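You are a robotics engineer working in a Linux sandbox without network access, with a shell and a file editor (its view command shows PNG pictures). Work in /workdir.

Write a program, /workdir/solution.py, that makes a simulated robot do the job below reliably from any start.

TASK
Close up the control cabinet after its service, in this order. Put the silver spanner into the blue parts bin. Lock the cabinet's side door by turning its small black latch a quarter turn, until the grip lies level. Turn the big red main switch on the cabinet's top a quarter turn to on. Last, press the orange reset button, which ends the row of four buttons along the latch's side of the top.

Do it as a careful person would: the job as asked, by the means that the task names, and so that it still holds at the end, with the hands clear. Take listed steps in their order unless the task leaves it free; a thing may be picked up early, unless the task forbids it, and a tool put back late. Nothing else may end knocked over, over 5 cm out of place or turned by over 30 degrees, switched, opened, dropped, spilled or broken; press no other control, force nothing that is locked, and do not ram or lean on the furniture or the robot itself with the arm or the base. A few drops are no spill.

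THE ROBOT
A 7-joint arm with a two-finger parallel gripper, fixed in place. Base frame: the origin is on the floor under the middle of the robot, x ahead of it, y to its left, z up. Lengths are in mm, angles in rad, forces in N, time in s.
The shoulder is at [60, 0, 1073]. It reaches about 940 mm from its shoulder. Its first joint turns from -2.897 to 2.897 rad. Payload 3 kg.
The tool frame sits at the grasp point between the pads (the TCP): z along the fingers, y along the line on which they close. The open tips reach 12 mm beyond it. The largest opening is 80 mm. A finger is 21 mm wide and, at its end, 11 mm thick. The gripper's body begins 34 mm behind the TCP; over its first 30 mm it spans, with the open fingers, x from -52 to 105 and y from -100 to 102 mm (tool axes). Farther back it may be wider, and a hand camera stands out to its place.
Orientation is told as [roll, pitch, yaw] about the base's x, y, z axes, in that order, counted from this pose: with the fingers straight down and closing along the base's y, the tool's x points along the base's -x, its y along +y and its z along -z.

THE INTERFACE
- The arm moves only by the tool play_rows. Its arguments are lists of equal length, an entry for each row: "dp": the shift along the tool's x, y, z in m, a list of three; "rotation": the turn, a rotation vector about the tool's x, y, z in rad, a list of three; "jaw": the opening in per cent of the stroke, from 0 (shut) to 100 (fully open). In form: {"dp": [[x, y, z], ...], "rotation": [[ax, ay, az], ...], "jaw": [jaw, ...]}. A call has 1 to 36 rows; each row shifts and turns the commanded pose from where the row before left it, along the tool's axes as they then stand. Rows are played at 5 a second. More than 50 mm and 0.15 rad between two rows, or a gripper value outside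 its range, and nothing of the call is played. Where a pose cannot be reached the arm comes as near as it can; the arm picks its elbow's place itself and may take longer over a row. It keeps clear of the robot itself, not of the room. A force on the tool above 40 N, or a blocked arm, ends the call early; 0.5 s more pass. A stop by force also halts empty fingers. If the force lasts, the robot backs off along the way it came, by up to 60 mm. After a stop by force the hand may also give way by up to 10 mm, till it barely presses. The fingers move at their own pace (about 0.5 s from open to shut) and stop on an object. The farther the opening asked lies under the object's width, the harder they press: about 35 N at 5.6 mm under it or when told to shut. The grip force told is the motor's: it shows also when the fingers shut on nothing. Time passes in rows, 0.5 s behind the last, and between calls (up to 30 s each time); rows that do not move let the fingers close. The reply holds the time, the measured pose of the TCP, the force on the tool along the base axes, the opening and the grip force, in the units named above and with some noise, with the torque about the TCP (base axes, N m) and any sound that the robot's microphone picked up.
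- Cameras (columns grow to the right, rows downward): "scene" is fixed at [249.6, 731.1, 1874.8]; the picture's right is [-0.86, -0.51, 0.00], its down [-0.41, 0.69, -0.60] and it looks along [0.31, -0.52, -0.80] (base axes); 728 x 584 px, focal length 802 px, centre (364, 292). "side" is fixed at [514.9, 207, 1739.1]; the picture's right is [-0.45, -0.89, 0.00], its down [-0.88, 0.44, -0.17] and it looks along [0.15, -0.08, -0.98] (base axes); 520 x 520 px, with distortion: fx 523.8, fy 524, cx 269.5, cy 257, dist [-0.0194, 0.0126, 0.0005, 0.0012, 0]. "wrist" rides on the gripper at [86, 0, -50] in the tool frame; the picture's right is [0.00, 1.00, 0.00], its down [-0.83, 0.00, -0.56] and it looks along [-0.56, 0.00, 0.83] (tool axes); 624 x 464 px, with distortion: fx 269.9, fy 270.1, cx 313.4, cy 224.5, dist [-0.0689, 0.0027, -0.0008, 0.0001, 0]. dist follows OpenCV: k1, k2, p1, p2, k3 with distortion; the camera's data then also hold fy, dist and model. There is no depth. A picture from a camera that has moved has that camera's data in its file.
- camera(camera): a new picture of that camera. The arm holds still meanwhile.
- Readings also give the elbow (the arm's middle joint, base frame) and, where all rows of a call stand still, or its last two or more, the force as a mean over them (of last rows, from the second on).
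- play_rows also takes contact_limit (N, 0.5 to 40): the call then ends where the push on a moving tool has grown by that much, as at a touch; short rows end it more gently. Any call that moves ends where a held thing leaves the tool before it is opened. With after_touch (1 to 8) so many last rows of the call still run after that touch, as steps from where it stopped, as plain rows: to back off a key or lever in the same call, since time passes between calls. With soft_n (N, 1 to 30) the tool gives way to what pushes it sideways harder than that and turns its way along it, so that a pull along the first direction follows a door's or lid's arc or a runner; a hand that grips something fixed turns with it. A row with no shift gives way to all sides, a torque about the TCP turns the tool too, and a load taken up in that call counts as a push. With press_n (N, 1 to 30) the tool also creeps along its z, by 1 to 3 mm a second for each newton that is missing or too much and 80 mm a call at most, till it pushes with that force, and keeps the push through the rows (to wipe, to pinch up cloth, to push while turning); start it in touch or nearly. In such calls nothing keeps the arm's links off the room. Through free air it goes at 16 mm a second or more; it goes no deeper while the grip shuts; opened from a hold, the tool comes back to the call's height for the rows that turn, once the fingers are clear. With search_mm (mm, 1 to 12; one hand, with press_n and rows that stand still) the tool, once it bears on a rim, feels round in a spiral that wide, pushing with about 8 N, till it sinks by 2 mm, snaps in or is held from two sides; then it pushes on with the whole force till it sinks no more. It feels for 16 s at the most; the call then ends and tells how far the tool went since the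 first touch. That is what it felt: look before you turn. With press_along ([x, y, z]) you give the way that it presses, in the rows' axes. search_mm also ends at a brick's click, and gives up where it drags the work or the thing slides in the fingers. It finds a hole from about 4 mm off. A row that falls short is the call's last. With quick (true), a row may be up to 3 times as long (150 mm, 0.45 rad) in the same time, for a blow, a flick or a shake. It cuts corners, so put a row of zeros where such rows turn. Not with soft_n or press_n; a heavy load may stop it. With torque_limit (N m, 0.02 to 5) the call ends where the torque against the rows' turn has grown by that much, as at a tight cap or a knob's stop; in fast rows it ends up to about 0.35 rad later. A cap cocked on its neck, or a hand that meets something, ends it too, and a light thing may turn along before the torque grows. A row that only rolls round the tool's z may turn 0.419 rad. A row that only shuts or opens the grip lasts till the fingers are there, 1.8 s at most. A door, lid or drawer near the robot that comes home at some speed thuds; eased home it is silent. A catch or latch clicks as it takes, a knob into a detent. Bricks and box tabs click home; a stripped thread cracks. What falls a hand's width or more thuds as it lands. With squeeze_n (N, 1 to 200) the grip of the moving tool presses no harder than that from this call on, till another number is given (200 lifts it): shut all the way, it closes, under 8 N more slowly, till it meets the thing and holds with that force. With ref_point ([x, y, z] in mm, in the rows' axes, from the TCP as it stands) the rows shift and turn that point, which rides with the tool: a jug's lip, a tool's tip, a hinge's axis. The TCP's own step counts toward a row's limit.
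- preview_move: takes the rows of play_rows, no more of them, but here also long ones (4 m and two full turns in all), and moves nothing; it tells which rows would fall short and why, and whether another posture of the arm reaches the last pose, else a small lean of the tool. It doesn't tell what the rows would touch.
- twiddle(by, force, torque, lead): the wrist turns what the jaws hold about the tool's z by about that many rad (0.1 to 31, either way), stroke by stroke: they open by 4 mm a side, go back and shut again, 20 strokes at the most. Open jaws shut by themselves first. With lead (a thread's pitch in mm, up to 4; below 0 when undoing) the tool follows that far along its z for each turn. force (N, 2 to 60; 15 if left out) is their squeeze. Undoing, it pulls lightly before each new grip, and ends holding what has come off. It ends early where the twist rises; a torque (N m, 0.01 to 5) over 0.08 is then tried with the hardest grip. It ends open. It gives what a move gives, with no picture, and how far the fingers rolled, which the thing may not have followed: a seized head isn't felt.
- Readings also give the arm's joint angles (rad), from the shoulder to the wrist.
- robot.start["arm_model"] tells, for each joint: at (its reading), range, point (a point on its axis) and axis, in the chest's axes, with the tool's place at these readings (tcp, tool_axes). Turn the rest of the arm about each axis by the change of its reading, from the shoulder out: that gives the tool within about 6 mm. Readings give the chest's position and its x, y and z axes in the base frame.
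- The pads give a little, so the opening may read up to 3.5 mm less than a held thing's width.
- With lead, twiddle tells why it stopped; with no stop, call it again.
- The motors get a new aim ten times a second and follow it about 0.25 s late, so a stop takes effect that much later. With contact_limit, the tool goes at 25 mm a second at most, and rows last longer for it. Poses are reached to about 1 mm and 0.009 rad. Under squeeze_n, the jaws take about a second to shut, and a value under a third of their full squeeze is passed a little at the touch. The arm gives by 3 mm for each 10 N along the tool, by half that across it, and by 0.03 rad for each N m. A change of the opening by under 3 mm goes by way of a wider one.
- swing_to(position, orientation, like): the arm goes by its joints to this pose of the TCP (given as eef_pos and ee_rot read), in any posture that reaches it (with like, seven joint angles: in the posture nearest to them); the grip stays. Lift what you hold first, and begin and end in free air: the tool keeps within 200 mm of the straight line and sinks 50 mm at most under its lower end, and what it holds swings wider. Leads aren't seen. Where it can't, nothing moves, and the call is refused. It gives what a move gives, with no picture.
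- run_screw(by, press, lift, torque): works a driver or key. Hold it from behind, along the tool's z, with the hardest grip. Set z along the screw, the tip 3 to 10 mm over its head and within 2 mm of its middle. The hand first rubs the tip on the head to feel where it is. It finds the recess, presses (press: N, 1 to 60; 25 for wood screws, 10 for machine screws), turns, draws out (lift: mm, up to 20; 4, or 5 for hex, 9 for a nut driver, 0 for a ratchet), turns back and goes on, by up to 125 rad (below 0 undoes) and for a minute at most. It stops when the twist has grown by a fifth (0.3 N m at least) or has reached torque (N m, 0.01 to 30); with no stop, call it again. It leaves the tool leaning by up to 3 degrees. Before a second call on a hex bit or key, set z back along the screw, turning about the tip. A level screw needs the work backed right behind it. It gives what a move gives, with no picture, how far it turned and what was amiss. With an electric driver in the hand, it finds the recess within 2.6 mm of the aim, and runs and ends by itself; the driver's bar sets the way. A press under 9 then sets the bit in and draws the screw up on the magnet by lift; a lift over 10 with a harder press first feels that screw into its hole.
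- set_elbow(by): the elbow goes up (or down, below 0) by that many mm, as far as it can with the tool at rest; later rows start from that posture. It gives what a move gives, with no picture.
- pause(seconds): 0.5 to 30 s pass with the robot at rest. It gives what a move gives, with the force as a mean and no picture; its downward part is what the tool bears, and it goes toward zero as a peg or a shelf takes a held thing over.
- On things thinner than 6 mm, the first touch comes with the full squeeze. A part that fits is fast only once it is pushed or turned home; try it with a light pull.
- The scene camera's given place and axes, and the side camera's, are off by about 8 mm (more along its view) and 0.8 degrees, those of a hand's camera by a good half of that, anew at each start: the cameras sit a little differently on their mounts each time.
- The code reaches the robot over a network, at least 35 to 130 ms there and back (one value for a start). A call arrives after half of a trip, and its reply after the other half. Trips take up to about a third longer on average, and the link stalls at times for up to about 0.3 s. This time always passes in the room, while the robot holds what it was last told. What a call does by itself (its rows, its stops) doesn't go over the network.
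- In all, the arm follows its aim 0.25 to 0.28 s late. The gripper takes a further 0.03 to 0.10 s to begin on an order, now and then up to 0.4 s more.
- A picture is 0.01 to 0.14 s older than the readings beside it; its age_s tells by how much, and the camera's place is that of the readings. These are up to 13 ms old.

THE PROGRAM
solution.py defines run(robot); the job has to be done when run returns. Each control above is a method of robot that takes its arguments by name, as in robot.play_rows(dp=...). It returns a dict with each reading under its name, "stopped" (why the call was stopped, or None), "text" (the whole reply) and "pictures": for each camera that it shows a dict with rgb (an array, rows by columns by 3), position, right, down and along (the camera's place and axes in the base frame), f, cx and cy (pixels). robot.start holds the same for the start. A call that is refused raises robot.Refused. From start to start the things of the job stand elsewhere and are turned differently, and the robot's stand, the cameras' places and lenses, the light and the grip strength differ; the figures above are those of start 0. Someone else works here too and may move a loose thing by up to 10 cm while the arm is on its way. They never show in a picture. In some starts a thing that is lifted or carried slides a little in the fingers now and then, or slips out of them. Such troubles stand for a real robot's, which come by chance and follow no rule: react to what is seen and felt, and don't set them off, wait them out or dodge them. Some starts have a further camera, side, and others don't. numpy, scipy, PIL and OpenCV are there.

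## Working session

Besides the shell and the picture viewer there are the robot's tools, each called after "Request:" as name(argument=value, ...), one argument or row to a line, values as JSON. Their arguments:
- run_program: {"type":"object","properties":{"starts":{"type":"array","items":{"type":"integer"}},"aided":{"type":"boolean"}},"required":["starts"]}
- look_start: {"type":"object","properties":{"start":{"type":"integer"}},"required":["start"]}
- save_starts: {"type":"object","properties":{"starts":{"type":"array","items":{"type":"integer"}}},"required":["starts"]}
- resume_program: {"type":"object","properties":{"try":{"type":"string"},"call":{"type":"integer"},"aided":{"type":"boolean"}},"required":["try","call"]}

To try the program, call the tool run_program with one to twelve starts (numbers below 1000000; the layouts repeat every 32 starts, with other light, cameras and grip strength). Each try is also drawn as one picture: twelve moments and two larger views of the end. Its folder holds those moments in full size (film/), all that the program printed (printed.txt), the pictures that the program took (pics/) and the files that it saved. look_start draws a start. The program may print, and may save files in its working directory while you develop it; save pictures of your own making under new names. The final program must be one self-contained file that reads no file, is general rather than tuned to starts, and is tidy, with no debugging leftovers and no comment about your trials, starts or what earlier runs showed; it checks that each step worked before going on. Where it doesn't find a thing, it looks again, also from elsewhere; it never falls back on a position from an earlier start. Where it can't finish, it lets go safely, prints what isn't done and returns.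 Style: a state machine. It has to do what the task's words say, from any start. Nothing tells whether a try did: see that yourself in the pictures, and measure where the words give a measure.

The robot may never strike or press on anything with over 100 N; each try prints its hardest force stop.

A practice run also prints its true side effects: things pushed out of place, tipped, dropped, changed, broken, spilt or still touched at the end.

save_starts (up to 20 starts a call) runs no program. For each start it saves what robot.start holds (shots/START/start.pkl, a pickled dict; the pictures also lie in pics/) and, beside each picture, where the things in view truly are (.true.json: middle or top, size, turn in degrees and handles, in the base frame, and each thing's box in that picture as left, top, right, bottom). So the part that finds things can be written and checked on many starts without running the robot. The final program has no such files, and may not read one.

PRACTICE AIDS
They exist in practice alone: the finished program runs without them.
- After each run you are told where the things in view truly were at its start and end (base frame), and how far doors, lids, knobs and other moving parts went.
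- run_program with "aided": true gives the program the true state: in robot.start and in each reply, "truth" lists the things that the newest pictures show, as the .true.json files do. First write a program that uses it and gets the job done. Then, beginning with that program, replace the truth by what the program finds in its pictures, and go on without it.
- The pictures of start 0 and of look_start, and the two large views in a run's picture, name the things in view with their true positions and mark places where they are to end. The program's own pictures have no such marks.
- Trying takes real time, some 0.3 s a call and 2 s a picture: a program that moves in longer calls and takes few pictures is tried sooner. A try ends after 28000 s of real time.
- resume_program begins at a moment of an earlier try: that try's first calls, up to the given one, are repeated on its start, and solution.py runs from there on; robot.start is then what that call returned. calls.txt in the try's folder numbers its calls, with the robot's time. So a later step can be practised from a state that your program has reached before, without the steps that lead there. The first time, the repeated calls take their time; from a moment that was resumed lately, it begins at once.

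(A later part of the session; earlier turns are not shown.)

```bash
cd /workdir && sed -n 20,80p src/f_job.py; cat dev/harness.py; cat dev/x_grip.py; cat dev/mk.sh; cat dev/g.sh dev/h.sh
```

```text
    DONE = auto()


MOST_TRIES = {State.SURVEY: 16, State.INSPECT: 12, State.CHOOSE: 16, State.DRAG: 8, State.GRASP: 10, State.STOW: 12,
              State.SLIDE_BIN: 6, State.CHECK_BIN: 16}
STEPS = ["put the spanner into the bin", "lock the door", "turn the main switch on", "press the reset button"]

# Hand poses (x, y, z, yaw, lean) from which the camera sees the panel, and the free end of the top.
PANEL_VIEWS = [(0, 20, 250, 100, 0), (-30, 40, 215, 45, -20), (-70, 100, 230, -10, 5)]
SURVEY_VIEWS = [(-10, 110, 220, 60, 20), (-110, 290, 310, 25, 15), (-10, 230, 350, 85, 10)]


LATCH_OPENING, DOOR_GAP = 48, shift(x=-28)
OVER_SWITCH, SWITCH_OPENING = SWITCH.face @ shift(z=-50), 48


class LatchPoses:
    """Poses at the latch, with the fingers one over the other and the wrist leaning away from the robot's body."""

    def __init__(self, lean):
        self.orientation = turn("z", -lean) @ LATCH.face @ turn("z", 90)
        self.orientation[:3, 3] = 0
        self.pinching = shift(*apply(LATCH.face, (0, 0, 15 - tip_height(lean)))) @ self.orientation
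        self.before = shift(y=10) @ DOOR_GAP @ self.on_wing(-25)
        self.above = raised(self.before, 240)

    def on_wing(self, angle):
        """The corner of the upper pad on the latch's upper wing, when that stands at this angle."""
        point = apply(LATCH.face @ turn("z", angle), (16, -LATCH_HALF_WIDTH, 7))
        return shift(*point) @ self.orientation @ shift(-10.5, LATCH_OPENING / 2, -12)


class Job:
    def __init__(self, robot):
        self.robot, self.arm = robot, Arm(robot)
        self.tries, self.steps_done = Counter(), 0
        self.mount = np.zeros(6)
        self.views = []
        self.bin = self.spanner = self.plan = self.held = self.latch = None
        self.leads = []
        self.bin_slid = np.zeros(3)
        self.failed_looks, self.failed_poses = 0, []

    def run(self):
        state = State.FIND_CABINET
        try:
            while state is not State.DONE:
                self.tries[state] += 1
                if self.tries[state] > MOST_TRIES.get(state, 4):
                    raise Unfinished(f"{state.name} keeps failing")
                print(state.name)
                state = getattr(self, state.name.lower())()
            print("The cabinet is closed up.")
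        except (Unfinished, self.robot.Refused) as reason:
            print(f"Stopped: {reason}. Not done: {'; '.join(STEPS[self.steps_done:])}.")
            self.let_go()

    def let_go(self):
        """Lays a held spanner back where it was picked up, and lifts the hand clear."""
        with contextlib.suppress(self.robot.Refused):
            if self.holding():


# ======== development harness
import pickle as _pk, sys as _sys
_LOG=[]; _LAST={}; _OUT=open('trace.txt','w'); _print=print; _brief=[]
def print(*a): _print(*a,file=_OUT,flush=True); _brief.append(' '.join(map(str,a)))
def _t(*a): _print('     ',*a,file=_OUT,flush=True)
np.set_printoptions(suppress=True,linewidth=200,precision=2)
class _Robot:
    def __init__(s,r): s.r=r; s.start=r.start; s.Refused=r.Refused; s.job=None
    def __getattr__(s,name):
        def call(**kw):
            try: r=getattr(s.r,name)(**kw)
            except s.r.Refused as e: _t('REFUSED',name,e); _brief.append('REFUSED'); raise
            J=s.job
            if name=='camera':
                T={t['name']:t for t in r.get('truth',[])}; F=J.arm.frame; out=[]
                for n in('spanner','parts bin'):
                    if n in T: out.append((n,np.append(apply(np.linalg.inv(F),T[n]['centre']),[T[n]['yaw']-np.degrees(np.arctan2(F[1,0],F[0,0])),T[n]['tilt']]).round()))
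                for n in('spanner','parts bin'):
                    if n in T:
                        c=np.array(T[n]['centre']); k=_LAST.get(n,c); _LAST[n]=c
                        if np.linalg.norm(c-k)>6 and (n!='spanner' or J.held is None): out.append(f' MOVED {n} {(c-k).round()}'); _brief.append(f'[{n[-3:]}{np.linalg.norm(c-k):.0f}]')
                _LOG.append(dict(state=[b for b in _brief if b.isupper() and b not in('SHORT','THUD','REFUSED')][-1],caller=_sys._getframe(2).f_code.co_name,pic=r['pictures'][kw['camera']],truth=T,frame=F,mount=J.mount,bin=J.bin,spanner=J.spanner and J.spanner.place,pose=J.arm.pose,held=J.held))
                _t('pic',len(_LOG)-1,*out)
            elif name=='preview_move': _t('preview',r.get('would fall short'))
            else:
                p=np.linalg.inv(J.arm.frame)@measured_pose(r); T={t['name']:t for t in r.get('truth',[])}; ex=''
                if J.held is not None and 'spanner' in T:
                    c=apply(np.linalg.inv(measured_pose(r)),T['spanner']['centre']); ex=f"inhand {c.round()} vs {apply(J.held,[0,0,4]).round()} tilt {T['spanner']['tilt']} vs {np.degrees(np.arccos(np.clip((p@J.held)[2,2],-1,1))):.0f}"
                for n in('spanner','parts bin'):
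                    if n in T:
                        c=np.array(T[n]['centre']); k=_LAST.get(n,c); _LAST[n]=c
                        if np.linalg.norm(c-k)>6 and (n!='spanner' or J.held is None): ex+=f' MOVED {n} {(c-k).round()}'; _brief.append(f'[{n[-3:]}{np.linalg.norm(c-k):.0f}]')
                skip=('mean f','time_s','eef_pos','ee_rot','ft_','opening','grip_force','joint','elbow','chest')
                _t(name[:5],len(kw.get('dp',[])),{k:v for k,v in kw.items() if k in('contact_limit','press_n','torque_limit','squeeze_n')} or '',p[:3,3].round(1),'F',r['ft_force'],'T',round(float(np.linalg.norm(r['ft_torque'])),2),'open',r['opening'],*(['G',r['grip_force']] if r['grip_force']>3 else []),'q',np.round(r['joint angles'],1),'t',r['time_s'],[l[:130] for l in r['text'].split('\n') if not l.startswith(skip)] or '',ex)
                if 'thud' in r['text']: _brief.append('THUD')
                if 'out of reach' in r['text']: _brief.append('SHORT')
            return r
        return call
def _spy(name,fmt=lambda r:r):
    f=globals()[name]
    def g(*a,**k):
        r=f(*a,**k)
        if _sys._getframe(1).f_code.co_name!='<genexpr>': _t(name,fmt(r))
        return r
    globals()[name]=g
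for _n in('find_bin','bin_gone','spanner_in_bin','read_grip'): _spy(_n)
_spy('find_spanner',lambda s:(s.place,s.outline.height,round(float(s.fit),2),round(float(s.share),2)))
_spy('plan_for',lambda p:p and (p.action.name,p.pose[:3,3],p.pose[:3,2],p.shift))
def run(robot):
    if 'arm_model' not in robot.start: robot.start['arm_model']=_pk.load(open('/workdir/shots/0/start.pkl','rb'))['arm_model']; _print('no model')
    r=_Robot(robot); r.job=Job(r)
    try: r.job.run()
    finally:
        _pk.dump(_LOG,open('log.pkl','wb')); _print(' '.join(_brief).replace('FIND_CABINET CALIBRATE SURVEY CHOOSE','..').replace('RETURN_BIN REACH_LATCH TURN_LATCH TURN_LATCH REACH_SWITCH TURN_SWITCH TURN_SWITCH PRESS_RESET The cabinet is closed up.','..ok'))

class Job(Job):
    def truth(s):
        T={t['name']:t for t in s.arm.reading['truth']}; return T.get('spanner')
    def grasp(s):
        arm=s.arm; F=arm.frame; out=[]
        s.come_down(s.plan.pose,30); s.rise(90)
        for k in range(12):
            t={t['name']:t for t in s.robot.r.camera(camera='scene')['truth']}['spanner']
            c=apply(np.linalg.inv(F),t['centre']); sp=np.array([c[0],c[1],t['yaw']-np.degrees(np.arctan2(F[1,0],F[0,0]))])
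            p=Planner(arm,s.bin,6).grasp(sp,STEADY) or Planner(arm,s.bin,6).grasp(sp,MAKESHIFT)
            if p is None or c[2]>8: _brief.append('noplan'); break
            pose=p.pose; arm.jaw=30; sq=(14,7,25)[k%3]
            arm.move(raised(arm.pose,90)); arm.follow(list(arm.carry(raised(pose,90),1))); arm.move(shift(z=7)@pose,contact_limit=5); s.touch(pose,3.5)
            arm.move(shift(z=-0.7)@arm.pose); z=arm.pose[2,3]-pose[2,3]; arm.grip(0,squeeze_n=sq); g=arm.pose; o=arm.opening
            s.held=np.linalg.inv(g)@flat(*sp); lost=None
            for h in (20,40,60,80,100,80,60,40,20,2):
                arm.follow([shift(z=h)@g])
                if arm.opening<3: lost=h; break
            s.held=None; arm.grip(30)
            _brief.append(f'<{sq} l{np.degrees(np.arccos(-pose[2,2])):.0f} z{z:.1f} o{o} {"LOST%d"%lost if lost else "held"}>')
        return State.DONE
cd /workdir; if [ "$1" = final ]; then cat src/*.py > solution.py; else cat src/*.py dev/harness.py > solution.py; fi; python -m py_compile solution.py
# g.sh run pattern nth count [width]
grep -v "bin_gone False" /workdir/runs/$1/trace.txt | sed "s/'stops so far[^']*',\? \?//; s/\[\]//" | sed 's/ q \[[^]]*\]//; s/ T [0-9.]*//; s/ t [0-9.]*//; s/array//g; s/\[.stopped in row \([0-9]*\): the force on the tool changed[^]]*\]/TOUCH\1/; s/; the commanded pose[^]]*//; s/contact_limit/cl/; s/  */ /g' | grep -v "^ swing\|^ play_ 2 \[[^]]*\] F [^]]*\] open [0-9.]*\( G [0-9.]*\)\? *$" | awk "/$2/{c++} c>=$3" | awk '!(/^ pic/ && p==substr($0,index($0,"("))){print} /^ pic/{p=substr($0,index($0,"("))}' | head -$4 | cut -c1-${5:-170}
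# grasp summary
for r in "$@"; do echo "== $r"; sh /workdir/dev/g.sh $r ^CHOOSE 1 900 260 | awk '/^GRASP/{g=1} /^CHECK_BIN|^SURVEY/{g=0} /plan_for \(.GRASP/{print} g&&(/cl.: 3/||/squeeze/||/inhand/)' | sed 's/.squeeze_n.: 14/sq/; s/ play_//; s/stopped in row/row/; s/the held thing left the tool/LOST/' | cut -c1-175; done
```

```bash
cd /workdir && cat src/c_see.py src/d_things.py
```

```text
# ---------------------------------------------------------------- pictures

class View:
    """One picture, with its camera placed in the working frame."""

    def __init__(self, picture):
        self.rgb = np.ascontiguousarray(picture["rgb"])
        self.lens = np.array([[picture["f"], 0, picture["cx"]],
                              [0, picture.get("fy", picture["f"]), picture["cy"]], [0, 0, 1]], float)
        self.dist = np.array(picture.get("dist", np.zeros(5)), float)
        left, _, right = np.linalg.svd(np.column_stack([picture["right"], picture["down"], picture["along"]]))
        self.given = shift(*picture["position"])
        self.given[:3, :3] = left @ right
        self.pose = self.given
        self.grey = self.rgb.astype(np.float32).mean(2)
        smooth = cv2.GaussianBlur(self.rgb.astype(np.float32), (0, 0), 0.6)
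        self.blue = (smooth[..., 2] - smooth[..., :2].max(2)) / (smooth[..., 2] + 15)

    def place(self, frame, mount):
        """Puts the camera into a frame, corrected by its mount's shift (mm) and turn (mrad)."""
        self.pose = np.linalg.inv(frame) @ self.given @ shift(*mount[:3]) @ spin(mount[3:] / 1000)

    def project(self, points):
        local = (np.asarray(points, float) - self.pose[:3, 3]) @ self.pose[:3, :3]
        depth = np.maximum(local[..., 2], 1e-6)
        x, y = np.clip(local[..., 0] / depth, -3, 3), np.clip(local[..., 1] / depth, -3, 3)
        k1, k2, p1, p2, k3 = self.dist
        r2 = np.minimum(x * x + y * y, 3.5)
        gain = 1 + r2 * (k1 + r2 * (k2 + r2 * k3))
        bent = np.stack([x * gain + 2 * p1 * x * y + p2 * (r2 + 2 * x * x),
                         y * gain + p1 * (r2 + 2 * y * y) + 2 * p2 * x * y], -1)
        return bent * self.lens.diagonal()[:2] + self.lens[:2, 2]

    def shows(self, pixels):
        """Which pixels lie in the part of the hand camera's picture that the fingers leave free."""
        limit = self.rgb.shape[1] - 4, self.lens[1, 2] + 0.2 * self.lens[1, 1]
        return ((pixels > 3) & (pixels < limit)).all(-1)

    def rays(self, pixels):
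        ideal = cv2.undistortPointsIter(np.reshape(pixels, (-1, 1, 2)).astype(float), self.lens, self.dist,
                                        None, None, (3, 30, 1e-9))[:, 0]
        return np.column_stack([ideal, np.ones(len(ideal))]) @ self.pose[:3, :3].T


def sample(image, pixels):
    """The image's values at any array of pixel positions; zero outside the picture."""
    pixels = np.asarray(pixels, np.float32)
    table = pixels.reshape(len(pixels), -1, 2)
    return cv2.remap(image, table, None, cv2.INTER_LINEAR).reshape(pixels.shape[:-1])


def find_edges(view, image, points, tangents, outward, reach, least):
    """Looks across model edges for the strongest outward rise of the image, within reach pixels.

    Returns which edges were found, where they lie in the picture, and their normals there."""
    pixels = view.project(points)
    along = view.project(points + tangents) - pixels
    along /= np.linalg.norm(along, axis=1)[:, None] + 1e-9
    normals = along[:, ::-1] * [1, -1]
    normals *= np.sign(((view.project(points + outward) - pixels) * normals).sum(1))[:, None]
    steps = np.arange(-reach - 1, reach + 1.01, 0.25)
    strip = (pixels[:, None, None] + normals[:, None, None] * steps[:, None, None]
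             + along[:, None, None] * np.arange(-2, 3)[:, None])
    profile = sample(image, strip).mean(2)
    rise = profile[:, 8:] - profile[:, :-8]
    best, rows = rise[:, 1:-1].argmax(1) + 1, np.arange(len(points))
    before, peak, after = (rise[rows, best + k] for k in (-1, 0, 1))
    offset = steps[4 + best] + 0.25 * np.clip((before - after) / (2 * (before - 2 * peak + after) - 1e-6), -1, 1)
    border = reach + 4
    inside = ((pixels > border) & (pixels < np.array(image.shape[::-1]) - border)).all(1)
    found = inside & (peak > least) & (peak >= before) & (peak >= after)
    return found, pixels + normals * offset[:, None], normals


# ---------------------------------------------------------------- finding the cabinet

def colour_spots(view):
    """Centres and areas of compact green, yellow and red spots."""
    hsv = cv2.cvtColor(cv2.GaussianBlur(view.rgb, (0, 0), 0.7), cv2.COLOR_RGB2HSV_FULL).astype(np.float32)
    hue, saturation, value = hsv[..., 0] * 360 / 256, hsv[..., 1] / 255, hsv[..., 2] / 255
    hues = {"green": (hue > 135) & (hue < 195), "yellow": (hue > 28) & (hue < 64), "red": (hue > 330) | (hue < 10)}
    spots = {}
    for colour, levels in (("green", (0.25, 0.45)), ("yellow", (0.4, 0.55, 0.7)), ("red", (0.3, 0.5))):
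        rows = []
        for level in levels:
            mask = hues[colour] & (saturation > level) & (value > 0.25)
            _, _, stats, centres = cv2.connectedComponentsWithStats(mask.astype(np.uint8))
            for (_, _, width, height, area), centre in zip(stats[1:], centres[1:]):
                compact = 25 < area < 12000 and area > 0.55 * width * height and 0.3 < width / height < 3.3
                if compact and all(np.hypot(*centre - row[:2]) > 3 for row in rows):
                    rows.append((*centre, area))
        spots[colour] = np.reshape(rows, (-1, 3))
    return spots


def spot_cabinet(view):
    """Finds the pattern of coloured buttons in one picture.

    Returns the cabinet's pose in the view's frame and the matched (button, pixel) pairs, or None."""
    seen = {}
    for colour, spots in colour_spots(view).items():
        if len(spots):
            rays = view.rays(spots[:, :2])
            down = rays[:, 2] < -0.25
            # Where each ray is at unit depth under the camera, and the depth at which a button looks that big.
            depth = -rays[:, 2] * view.lens[0, 0] * LAMP_RADIUS * np.sqrt(np.pi / spots[:, 2])
            seen[colour] = ((rays[:, 0] + 1j * rays[:, 1]) / -rays[:, 2])[down], depth[down], spots[down, :2]
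    lamps = [(colour, complex(x, y)) for colour, x, y in LAMPS if colour in seen and len(seen[colour][0])]
    best, best_score = None, 0
    for (colour_a, a), (colour_b, b) in itertools.combinations(lamps, 2):
        if a.real == b.real:
            continue
        at_a, at_b = (part.ravel() for part in np.meshgrid(seen[colour_a][0], seen[colour_b][0]))
        scale = (at_b - at_a + 1e-9) / (b - a)
        origin = at_a - scale * a
        misses, nearest = [], []
        for colour, lamp in lamps:
            places, depth, _ = seen[colour]
            miss = abs((origin + scale * lamp)[:, None] - places) / abs(scale)[:, None]
            miss[abs(np.log(depth * abs(scale)[:, None])) > 0.6] = np.inf
            misses.append(miss.min(1))
            nearest.append(miss.argmin(1))
        scores = np.clip(1 - (np.array(misses) / 9) ** 2, 0, 1)
        i = scores.sum(0).argmax()
        if scores[:, i].sum() > best_score:
            best_score = scores[:, i].sum()
            best = [(lamp, seen[colour][0][k[i]], seen[colour][2][k[i]])
                    for (colour, lamp), k, score in zip(lamps, nearest, scores[:, i]) if score > 0]
    if best_score < 4.2:
        return None
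    scale, origin = np.polyfit([lamp for lamp, _, _ in best], [place for _, place, _ in best], 1)
    centre = view.pose[:3, 3] + np.array([origin.real, origin.imag, -1]) / abs(scale) - [0, 0, LAMP_HEIGHT]
    pairs = [((lamp.real, lamp.imag, LAMP_HEIGHT), pixel) for lamp, _, pixel in best]
    return shift(*centre) @ turn("z", np.angle(scale, deg=True)), pairs


def label_edges():
    points, outward = [], []
    for (x, y, half_x, half_y), side, part in itertools.product(LABELS, (-1, 1), (-0.5, 0.5)):
        points += [(x + side * half_x, y + part * half_y, -1), (x + part * half_x, y + side * half_y, -1)]
        outward += [(side, 0, 0), (0, side, 0)]
    return np.array(points, float), np.cross([0, 0, 1.0], outward), np.array(outward, float)


def calibrate(views, rough):
    """Fits the cabinet's pose and the hand camera's mount to the buttons, then to the labels' edges.

    Returns both, or None if too little of the panel fits."""
    spread = np.array([40, 40, 40, 5, 5, 5, 5, 9, 9, 9])

    def place(x):
        frame = rough @ shift(*x[:3]) @ turn("z", x[3])
        for view in views:
            view.place(frame, x[4:])
        return frame, x[4:]

    def solve(x, misfit, noise):
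        def residuals(x):
            place(x)
            return np.concatenate(misfit() + [x / spread * noise * 0.5])
        x = least_squares(residuals, x, loss="soft_l1", f_scale=noise, x_scale=spread).x
        place(x)
        return x

    def button_misfit():
        return [(view.project(buttons) - pixels).ravel() for view, buttons, pixels in sightings]

    def label_misfit():
        return [((view.project(points) - at) * normals).sum(1)[found] for view, (found, at, normals) in zip(views, edges)]

    sightings = [(view, *map(np.array, zip(*found[1]))) for view in views if (found := spot_cabinet(view))]
    if len(sightings) < 2:
        return None
    x = solve(np.zeros(len(spread)), button_misfit, 1.0)
    points, tangents, outward = label_edges()
    for reach in (4, 2, 1.5):
        edges = [find_edges(view, view.grey, points, tangents, outward, reach, 15) for view in views]
        x = solve(x, label_misfit, 0.2)
    return place(x) if sum((abs(misfit) < 0.6).sum() >= 30 for misfit in label_misfit()) >= 3 else None


# ---------------------------------------------------------------- finding the bin

def bin_edges():
    """Points on the bin's rim and upright edges, their directions, and the normals of the two faces there."""
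    rim, foot = corners(BIN_RIM[0] - 0.7, BIN_RIM[1] - 0.7, BIN_HEIGHT), corners(*BIN_FOOT)
    walls = np.array([(0, 1, -0.04), (-1, 0, -0.04), (0, -1, -0.04), (1, 0, -0.04)])
    edges = []
    for i in range(4):
        for a, b, other in ((rim[i], rim[(i + 1) % 4], (0, 0, 1)), (rim[i], foot[i], walls[i - 1])):
            length = np.linalg.norm(b - a)
            edges += [(a + (b - a) * s / length, (b - a) / length, walls[i], other) for s in np.arange(10, length - 12, 10)]
    return map(np.array, zip(*edges))


def bin_outline(view, pose):
    """Which of the bin's edge points are on its outline in that view, and in the picture."""
    points, _, face_a, face_b = bin_edges()
    sight = apply(np.linalg.inv(pose), view.pose[:3, 3]) - points
    return ((sight * face_a).sum(1) * (sight * face_b).sum(1) < 0) & view.shows(view.project(apply(pose, points)))


def bin_gone(view, place):
    """Whether the view shows that the bin is not at that place."""
    pose, (points, _, face_a, face_b) = flat(*place), bin_edges()
    inner, outer = (sample(view.blue, view.project(apply(pose, points + depth * (face_a + face_b))))
                    for depth in (-6, 6))
    fits = (inner - np.maximum(outer, 0) > 0.15)[bin_outline(view, pose)]
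    return len(fits) >= 12 and fits.mean() < 0.45


def fit_bin(views, place):
    """Pulls the bin's outline onto the blue edges.

    Returns its place (x, y, yaw), the share of the outline's points in view that fit, and their number."""
    points, tangents, face_a, face_b = bin_edges()

    def misfit(place):
        outline = apply(flat(*place), points)
        return np.concatenate([((view.project(outline) - at) * normals).sum(1)[found] for view, found, at, normals in edges])

    for reach in (12, 6, 3):
        pose, edges, expected = flat(*place), [], 0
        for view in views:
            outline = bin_outline(view, pose)
            found, at, normals = find_edges(view, -np.maximum(view.blue, 0), apply(pose, points), tangents @ pose[:3, :3].T,
                                            (face_a + face_b) @ pose[:3, :3].T, reach, 0.04)
            edges.append((view, found & outline, at, normals))
            expected += outline.sum()
        before = np.array(place, float)
        place = least_squares(lambda x: np.concatenate([misfit(x), (x - before) * 0.1]), before,
                              loss="cauchy", f_scale=reach / 3).x
    return place, (abs(misfit(place)) < 2).sum() / max(expected, 12), expected


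def find_bin(views):
    """The bin's place (x, y, yaw), or None: tries its outline all over the top, for blue inside and none outside."""
    cell, corner = 5, np.array([-300, -50, 0])
    space = corner + cell * grid(range(125), range(155), range(28))
    blue = []
    for view in views:
        pixels = view.project(space)
        blue.append(np.where(view.shows(pixels), np.clip(sample(view.blue, pixels), 0.1, 0.5), np.nan).ravel())
    points, _, face_a, face_b = bin_edges()
    centres = grid(np.arange(*TOP_X, 10), np.arange(130, TOP_Y[1] - 20, 10), [0]).reshape(-1, 3)
    guesses = []
    for yaw in range(0, 180, 6):
        sides = [apply(turn("z", yaw), points + depth * (face_a + face_b)) + centres[:, None] for depth in (-7, 7)]
        inner, outer = (np.ravel_multi_index(np.round((side - corner) / cell).astype(int).T, space.shape[:3]) for side in sides)
        match = sum(np.nansum(part[inner] - part[outer], 0) for part in blue)
        guesses.append((match.max(), (*centres[match.argmax(), :2], yaw)))
    fits = [fit_bin(views, guess) for _, guess in sorted(guesses, reverse=True)[:6]]
    place, support, _ = max(fits, key=lambda fit: fit[1] * np.sqrt(fit[2]))
    return place if support > 0.55 else None


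# ---------------------------------------------------------------- finding the spanner

# Points about 2 mm apart on an outline and its normals there, as complex numbers, and its height over the top.
Outline = namedtuple("Outline", "points normals height")


def flat_outline():
    along = np.arange(SPANNER_SHANK[0][0] + 2, SPANNER_SHANK[-1][0], 2)
    half = np.interp(along, *zip(*SPANNER_SHANK))
    points, normals = [along + 1j * half, along - 1j * half], [np.full(2 * len(along), 1j)]
    for centre, radius, first, last in ((*SPANNER_RING, 40, 320), (SPANNER_RING[0], 7, 0, 360),
                                        (*SPANNER_HEAD, 50, 135), (*SPANNER_HEAD, 225, 310)):
        arc = np.exp(1j * np.arange(np.radians(first), np.radians(last), 2 / radius))
        points.append(centre + radius * arc)
        normals.append(arc)
    return Outline(np.concatenate(points), np.concatenate(normals), 4.0)


def bar_outline(ends, half_width, height):
    along, across = np.arange(ends[0] + 3, ends[1] - 2, 1.5), np.arange(-3, 3.1, 1.5) * 1j
    points = [along + 1j * half_width, along - 1j * half_width, across + ends[0], across + ends[1]]
    return Outline(np.concatenate(points), np.repeat([1j, 1], [2 * len(along), 2 * len(across)]), height)


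def edge_on_outline():
    """A thin bar. Lines that run on beyond its ends count against it, as their normals lie across those wanted."""
    bar = bar_outline((-87, 87), SPANNER_THICKNESS / 2, 16.0)
    beyond = (np.outer([-1, 1], np.arange(94, 124, 3)) + 1j * SPANNER_THICKNESS * np.array([[[-0.5]], [[0.5]]])).ravel()
    return Outline(np.append(bar.points, beyond), np.append(bar.normals, np.full(len(beyond), 1.8)), bar.height)


LYING_FLAT, ON_EDGE = flat_outline(), edge_on_outline()
Sighting = namedtuple("Sighting", "place outline fit share")


def plain_ground(points):
    """Which points lie off the top's borders, its labels and its controls."""
    x, y = points[..., 0], points[..., 1]
    plain = (abs(x - TOP_X[0] + 13) > 16) & (abs(x - TOP_X[1]) > 4) & (abs(y - TOP_Y[1]) > 7)
    plain &= (y > TOP_Y[0] + 4) & (np.maximum(abs(x), abs(y)) > 38)
    for centre_x, centre_y, half_x, half_y in LABELS:
        plain &= (abs(x - centre_x) > half_x + 3) | (abs(y - centre_y) > half_y + 3)
        plain &= np.hypot(abs(x) - 95, y - centre_y) > LAMP_RADIUS + 4
    return plain


def edge_field(views, plane, visible):
    """How clearly the views show an edge at each point of a 1 mm grid, with twice its normal's angle as phase.

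    Also returns which points were seen at all."""
    field, seen = np.zeros(plane.shape[:2], complex), np.zeros(plane.shape[:2])
    for view in views:
        pixels = view.project(plane)
        image = np.log(cv2.GaussianBlur(sample(view.grey, pixels), (0, 0), 0.8) + 20)
        slope_x, slope_y = np.gradient(image)
        slope = slope_x + 1j * slope_y
        weight = visible(view, pixels) / np.linalg.norm(plane - view.pose[:3, 3], axis=-1) ** 2
        field += weight * slope ** 2 / (abs(slope) ** 2 + 0.03 ** 2)
        seen += weight
    return field / (seen + 1e-12), seen > 0


def best_fit(field, seen, outline, places):
    """Of the places (row, column, degrees), the one where the outline fits the edge field best.

    Returns it with the mean fit of the part that was seen, and that part's share of the outline."""
    phase = np.exp(1j * np.radians(places[:, 2:]))
    at, wanted = places[:, :1] + 1j * places[:, 1:2] + outline.points * phase, (outline.normals * phase) ** 2
    real, imag, share = (sample(part.astype(np.float32), np.stack([at.imag, at.real], -1))
                         for part in (field.real, field.imag, seen))
    fit, share = (real * wanted.real + imag * wanted.imag).mean(1), share.mean(1)
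    best = fit.argmax()
    return places[best], fit[best] / max(share[best], 0.1), share[best]


def rough_places(field, outline, allowed):
    """Places (row, column, degrees) in the allowed cells where the edge field looks most like the outline."""
    coarse = [cv2.GaussianBlur(part.astype(np.float32), (0, 0), 1.3)[::2, ::2] for part in (field.real, field.imag)]
    guesses, half = [], int(abs(outline.points).max() / 2) + 1
    for yaw in range(0, 360, 3):
        phase = np.exp(1j * np.radians(yaw))
        kernel = np.zeros((2 * half + 1, 2 * half + 1), complex)
        cells = np.round(outline.points * phase / 2) + half * (1 + 1j)
        np.add.at(kernel, (cells.real.astype(int), cells.imag.astype(int)), (outline.normals * phase) ** 2)
        match = sum(cv2.filter2D(image, -1, part.astype(np.float32), borderType=cv2.BORDER_CONSTANT)
                    for image, part in zip(coarse, (kernel.real, kernel.imag))) * allowed[::2, ::2]
        i, j = np.unravel_index(match.argmax(), match.shape)
        guesses.append((match[i, j], (2 * i, 2 * j, yaw)))
    return [guess for _, guess in sorted(guesses, reverse=True)[:6]]


def find_spanner(views, bin_place, outline=LYING_FLAT, near=None):
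    """The spanner's best place (x, y, yaw) on the top, how well it fits, and how much of it is in view."""
    plane = grid(np.arange(TOP_X[0] - 80, TOP_X[1] + 70), np.arange(TOP_Y[0], TOP_Y[1] + 40), [outline.height])[:, :, 0]
    origin = plane[0, 0] * [1, 1, 0]
    rim, foot = corners(BIN_RIM[0] + 4, BIN_RIM[1] + 4, BIN_HEIGHT + 2), corners(BIN_FOOT[0] + 4, BIN_FOOT[1] + 4)
    ends = apply(flat(*bin_place), np.concatenate([rim, foot]))
    body = np.linspace(ends[:, None], ends[None], 12).reshape(-1, 3)

    def visible(view, pixels):
        ahead = body[(body - view.pose[:3, 3]) @ view.pose[:3, 2] > 15]
        shadow = np.zeros(view.grey.shape, np.float32)
        if len(ahead):
            cv2.fillConvexPoly(shadow, cv2.convexHull(view.project(ahead).astype(np.int32)), 1)
        behind = plane + (plane - view.pose[:3, 3]) * outline.height / (view.pose[2, 3] - outline.height)
        return plain_ground(behind) & view.shows(pixels) & (sample(shadow, pixels) == 0)

    field, seen = edge_field(views, plane, visible)
    guesses = rough_places(field, outline, on_top(plane, -5)) if near is None else [near - origin]
    around = grid(np.arange(-4, 4.1), np.arange(-4, 4.1), np.arange(-3, 3.1, 0.5)).reshape(-1, 3)
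    place, fit, share = best_fit(field, seen, outline, np.concatenate([around + guess for guess in guesses]))
    return Sighting(place + origin, outline, fit, share)


def spanner_in_bin(view, bin_place):
    """Whether something long, slim and not blue shows inside the bin."""
    pose = flat(*bin_place)
    floor = grid(np.arange(-BIN_FOOT[0], BIN_FOOT[0]), np.arange(-BIN_FOOT[1], BIN_FOOT[1]), [8.0])[:, :, 0]
    eye = apply(np.linalg.inv(pose), view.pose[:3, 3])
    at_rim = floor + (eye - floor) * (BIN_HEIGHT - 8) / (eye[2] - 8)
    pixels = view.project(apply(pose, floor))
    inside = view.shows(pixels) & (abs(at_rim[..., :2]) < np.subtract(BIN_RIM, 4)).all(-1)
    if not inside.any():
        return False
    blue = sample(view.blue, pixels)
    pale = (inside & (blue < 0.55 * np.median(blue[inside]))).astype(np.uint8)
    contours, _ = cv2.findContours(cv2.morphologyEx(pale, cv2.MORPH_CLOSE, np.ones((7, 7))),
                                   cv2.RETR_EXTERNAL, cv2.CHAIN_APPROX_SIMPLE)
    sizes = [sorted(cv2.minAreaRect(contour)[1]) for contour in contours]
    return any(6 < width < 60 and length > 80 for width, length in sizes)


# ---------------------------------------------------------------- reading the latch and the switch

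# A grip's face: origin on the pivot, z into the cabinet, x along the grip before it is turned.
Grip = namedtuple("Grip", "face outline")
LATCH_HALF_WIDTH = 5
LATCH = Grip(shift(-178, -26, -130) @ turn("y", 90) @ turn("z", 180), bar_outline((-23, 22), LATCH_HALF_WIDTH, 0))
SWITCH = Grip(hand_pose(0, 0, 48, 135), bar_outline((-18, 26), 6, 0))


def read_grip(view, grip):
    """How far the grip stands turned (degrees), or None if it is not to be made out."""
    steps = np.arange(-45.0, 46)
    plane = apply(grip.face, grid(steps, steps, [0])[:, :, 0])
    field, seen = edge_field([view], plane, lambda view, pixels: sample(np.ones_like(view.grey), pixels) > 0.99)
    places = grid(np.arange(41, 49.1), np.arange(41, 49.1), np.arange(-20, 110.1)).reshape(-1, 3)
    place, fit, _ = best_fit(field, seen, grip.outline, places)
    return place[2] if fit > 0.35 else None
```

```bash
cd /workdir && ls runs | tail -20; sh dev/g.sh 026_start13 ^GRASP 1 75 230
```

```text
024_start23
024_start26
024_start29
024_start30
025_start12
025_start13
025_start19
025_start20
025_start22
025_start24
025_start27
025_start29
025_start31
025_start4
025_start6
025_start8
026_start13
026_start21
026_start22
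026_start3
GRASP
 pic 9 ('spanner', ([ 24., 161., 3., 206., 1.])) ('parts bin', ([-14., 405., 61., -1., 0.]))
 find_spanner (([ 26., 163., 205.]), 4.0, 0.75, 0.98)
 play_ 6 {'cl': 5} [ 22.3 163.1 71. ] F [0.0, 0.2, 0.4] open 30.0 
 find_spanner (([ 21., 162., 206.]), 4.0, 0.74, 0.6)
 play_ 3 {'cl': 5} [ 20.3 161. 17.8] F [0.1, 0.9, -0.1] open 30.0 
 play_ 4 [ 20.6 161.2 90. ] F [-0.3, 0.5, -0.7] open 30.0 
 play_ 3 [ 21.1 159.8 89.8] F [0.1, 0.2, 0.0] open 30.0 
 play_ 4 {'cl': 5} [ 20.4 160.3 17.8] F [-0.1, -0.2, 0.4] open 30.0 
 play_ 11 {'cl': 3} [ 21.1 160. 11.2] F [-0.1, 1.3, 0.1] open 30.0 TOUCH10 
 play_ 2 {'squeeze_n': 14} [ 21. 160.3 11.1] F [0.4, -0.7, 2.0] open 14.9 ['stopped in row 1: the force on the tool passed its limit at 40 N (the readings are from after the stop)] 
 play_ 2 {'squeeze_n': 14} [ 20.9 159.9 11.1] F [-0.4, -0.6, 1.1] open 16.2 ['stopped in row 1: the force on the tool passed its limit at 40 N (the readings are from after the stop)] 
 play_ 2 {'squeeze_n': 14} [ 20.8 160. 11.2] F [-0.5, 0.2, 0.1] open 13.5 G 12.5 
 play_ 2 {'squeeze_n': 14} [ 20.8 160. 11.2] F [0.5, -0.5, 1.0] open 13.5 G 12.6 
 play_ 2 [ 20.1 159.9 31.5] F [0.4, 0.3, -1.0] open 13.5 G 12.7 inhand [-2. -1. 8.] vs [-4. -0. 7.] tilt 1 vs 0
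 play_ 2 [ 19.7 160.8 51. ] F [-0.2, -0.5, -0.7] open 13.5 G 12.5 inhand [-3. -1. 8.] vs [-4. -0. 7.] tilt 1 vs 0
 play_ 2 [ 19.8 160.8 72.8] F [0.7, -0.1, 0.0] open 13.5 G 12.1 inhand [-3. -1. 9.] vs [-4. -0. 7.] tilt 1 vs 0
 play_ 2 [ 21.8 158.4 89.5] F [0.2, -0.5, -0.8] open 8.8 inhand [ 5. 16. 87.] vs [-4. -0. 7.] tilt 1 vs 0
 play_ 2 [ 21.6 160.5 108. ] F [0.3, 0.6, 0.1] open 0.3 G 14.4 ['stopped in row 2: the held thing left the tool] inhand [ 5. 14. 105.] vs [-4. -0. 7.] tilt 1 vs 0
 play_ 5 [ 8.4 169.8 89.5] F [0.1, 0.5, 0.2] open 30.1 
 play_ 4 {'cl': 5} [ 7.5 168.8 19.1] F [0.0, -0.1, 0.2] open 30.1 
 play_ 11 {'cl': 3} [ 7.9 169.6 10.9] F [-0.6, -0.5, 0.6] open 30.1 TOUCH10 
 play_ 2 {'squeeze_n': 7} [ 7.2 170.6 10.9] F [0.2, -0.3, 2.8] open 13.7 G 8.4 
 play_ 2 {'squeeze_n': 7} [ 7.2 170.6 10.9] F [-1.2, -0.2, 3.1] open 13.7 G 7.7 
 play_ 2 [ 7.5 170.3 30.5] F [-0.7, -1.1, 0.3] open 13.7 G 8.2 inhand [-4. -1. 8.] vs [-3. 1. 6.] tilt 1 vs 0
 play_ 2 [ 8.3 169.8 51.1] F [0.1, 0.0, -0.6] open 13.7 G 8.6 inhand [-4. -1. 8.] vs [-3. 1. 6.] tilt 1 vs 0
 play_ 2 [ 8.8 168.9 70.1] F [-0.1, -0.1, -0.8] open 13.7 G 8.0 inhand [-4. -1. 8.] vs [-3. 1. 6.] tilt 1 vs 0
 play_ 2 [ 8.5 168.8 88.9] F [1.1, 0.1, -1.1] open 13.7 G 7.7 inhand [-3. -2. 8.] vs [-3. 1. 6.] tilt 1 vs 0
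 play_ 2 [ 8.6 169.3 109.6] F [-0.6, 0.9, -0.8] open 13.7 G 8.3 inhand [-3. -1. 9.] vs [-3. 1. 6.] tilt 1 vs 0
 play_ 2 [ 8.5 168.3 89.4] F [0.3, -0.2, -1.3] open 13.7 G 8.5 inhand [-3. -1. 8.] vs [-3. 1. 6.] tilt 1 vs 0
 play_ 2 [ 7.6 169. 68.2] F [0.0, -0.4, 0.3] open 0.0 G 7.1 ['stopped in row 2: the held thing left the tool] inhand [-1. -1. 65.] vs [-3. 1. 6.] tilt 1 vs 0
 play_ 3 [ 5.1 167.9 90.3] F [-0.2, -0.8, 0.3] open 29.9 
 play_ 4 {'cl': 5} [ 7. 167.8 18.3] F [0.0, 0.7, 0.0] open 29.9 
 play_ 11 {'cl': 3} [ 6.2 168. 11. ] F [-0.3, 0.4, -0.4] open 29.9 TOUCH10 
 play_ 2 {'squeeze_n': 25} [ 6.5 167.9 11. ] F [0.0, 0.4, 2.9] open 12.6 G 23.8 
 play_ 2 {'squeeze_n': 25} [ 6.5 167.9 11. ] F [-0.5, -0.9, 2.3] open 12.6 G 23.6 
 play_ 2 [ 6.1 168.3 30.1] F [0.2, 0.0, -1.8] open 12.6 G 23.2 inhand [-2. -1. 8.] vs [-2. 0. 6.] tilt 1 vs 0
 play_ 2 [ 5.9 168.3 50.7] F [-0.1, 0.1, -1.0] open 12.6 G 22.5 inhand [-2. -1. 8.] vs [-2. 0. 6.] tilt 1 vs 0
 play_ 2 [ 5.3 169. 69.7] F [0.2, -0.7, 0.7] open 12.6 G 23.2 inhand [-2. -1. 8.] vs [-2. 0. 6.] tilt 1 vs 0
 play_ 2 [ 5.4 169. 89.3] F [0.1, 0.0, -1.0] open 12.6 G 23.0 inhand [-2. -1. 8.] vs [-2. 0. 6.] tilt 1 vs 0
 play_ 2 [ 5. 168.6 108.9] F [0.0, 0.4, -1.1] open 12.6 G 23.3 inhand [-2. -0. 8.] vs [-2. 0. 6.] tilt 1 vs 0
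 play_ 2 [ 5.1 169.2 90.1] F [-0.1, 0.7, -0.4] open 12.6 G 23.5 inhand [-2. -1. 8.] vs [-2. 0. 6.] tilt 1 vs 0
 play_ 2 [ 4.9 169.4 69.7] F [0.3, 0.3, -1.1] open 12.6 G 23.4 inhand [-2. -1. 8.] vs [-2. 0. 6.] tilt 1 vs 0
 play_ 2 [ 4.8 168.6 49.2] F [-0.3, 0.0, -0.6] open 12.6 G 22.7 inhand [-2. -0. 8.] vs [-2. 0. 6.] tilt 1 vs 0
 play_ 2 [ 5.6 168.1 30. ] F [-0.1, -0.2, -0.9] open 12.6 G 23.0 inhand [-2. -1. 8.] vs [-2. 0. 6.] tilt 1 vs 0
 play_ 2 [ 5.8 168.5 12.2] F [0.5, 0.2, -0.3] open 12.6 G 23.3 inhand [-2. -1. 8.] vs [-2. 0. 6.] tilt 1 vs 0
 play_ 4 [ 4.8 168.8 89.9] F [-0.4, -0.5, -0.1] open 30.1 
 play_ 3 [ 4.2 167.6 90.4] F [0.4, -0.1, 0.4] open 30.1 
 play_ 4 {'cl': 5} [ 4.7 165. 17.2] F [-0.2, 0.4, -0.7] open 30.1 
 play_ 2 {'cl': 5} [ 5. 169. 19.8] F [0.1, -0.4, 0.1] open 30.1 
 play_ 11 {'cl': 3} [ 5. 169.7 11.1] F [-0.6, -0.6, -0.1] open 30.1 TOUCH11 
 play_ 2 {'squeeze_n': 14} [ 5.1 169.7 11.1] F [-1.3, -0.5, 2.7] open 13.3 G 13.7 
 play_ 2 {'squeeze_n': 14} [ 5.1 169.7 11.1] F [-0.1, 0.2, 2.7] open 13.3 G 13.4 
 play_ 2 [ 4.2 169.5 30.3] F [-0.4, -0.5, -0.4] open 13.2 G 12.9 inhand [-2. -1. 8.] vs [-3. -2. 6.] tilt 1 vs 0
 play_ 2 [ 4.4 170.2 50.1] F [0.0, -0.2, -0.7] open 13.2 G 12.5 inhand [-2. -1. 8.] vs [-3. -2. 6.] tilt 1 vs 0
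 play_ 2 [ 4.5 169.5 70.1] F [0.1, 0.0, -1.1] open 13.2 G 13.0 inhand [-2. -1. 8.] vs [-3. -2. 6.] tilt 1 vs 0
 play_ 2 [ 3.8 170.5 90.6] F [1.5, 0.6, 0.7] open 13.2 G 12.4 inhand [-2. -1. 9.] vs [-3. -2. 6.] tilt 1 vs 0
 play_ 2 [ 5.5 170.3 110.3] F [0.5, 0.4, 0.4] open 13.2 G 12.6 inhand [-3. -1. 8.] vs [-3. -2. 6.] tilt 1 vs 0
 play_ 2 [ 4.7 170.1 90.2] F [0.5, 0.0, -0.9] open 13.2 G 12.6 inhand [-3. -1. 8.] vs [-3. -2. 6.] tilt 1 vs 0
 play_ 2 [ 5. 170. 70.4] F [0.0, 0.1, -0.3] open 13.2 G 12.8 inhand [-3. -1. 8.] vs [-3. -2. 6.] tilt 1 vs 0
 play_ 2 [ 5.6 169.1 49.8] F [0.1, 0.1, -1.3] open 13.2 G 12.1 inhand [-2. -0. 8.] vs [-3. -2. 6.] tilt 1 vs 0
 play_ 2 [ 4.7 168.7 30.2] F [-0.1, 0.5, -1.1] open 13.2 G 12.9 inhand [-2. -1. 8.] vs [-3. -2. 6.] tilt 1 vs 0
 play_ 2 [ 3.8 169.5 12. ] F [-0.4, 0.0, -1.5] open 13.2 G 13.6 inhand [-3. -1. 8.] vs [-3. -2. 6.] tilt 1 vs 0
 play_ 4 [ 5.1 168.9 89.6] F [-0.3, -0.4, -1.0] open 30.2 
 play_ 3 [ 3. 167.7 90.1] F [0.4, -0.6, -0.2] open 30.2 
 play_ 4 {'cl': 5} [ 3.8 167.4 19.4] F [-0.5, 0.3, -0.4] open 30.2 
 play_ 11 {'cl': 3} [ 2.4 168.1 10.9] F [-0.3, 0.5, 1.3] open 30.2 TOUCH9 
 play_ 2 {'squeeze_n': 7} [ 2.5 168.2 11. ] F [-0.9, -0.3, 2.5] open 13.2 G 8.6 
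 play_ 2 {'squeeze_n': 7} [ 2.5 168.2 11. ] F [0.1, 0.0, 1.3] open 13.2 G 7.8 
 play_ 2 [ 2.3 168.5 30.6] F [-0.2, 0.4, 0.1] open 10.9 inhand [-3. -2. 28.] vs [-3. -0. 6.] tilt 1 vs 0
 play_ 2 [ 2.6 169. 40.7] F [0.8, -0.2, 0.3] open 0.0 G 8.7 ['stopped in row 2: the held thing left the tool] inhand [-3. -2. 38.] vs [-3. -0. 6.] tilt 1 vs 0
 play_ 3 [ 1.9 167.7 88.1] F [0.0, 0.0, -0.2] open 30.0 
 play_ 3 [ 2.1 167. 91.8] F [-0.1, -0.2, -0.6] open 30.0 
 play_ 4 {'cl': 5} [ 2.3 167.2 19.4] F [0.0, -0.6, -0.3] open 30.0 
 play_ 11 {'cl': 3} [ 3.2 167. 11.1] F [-0.4, -0.3, -0.5] open 30.0 TOUCH10 
```

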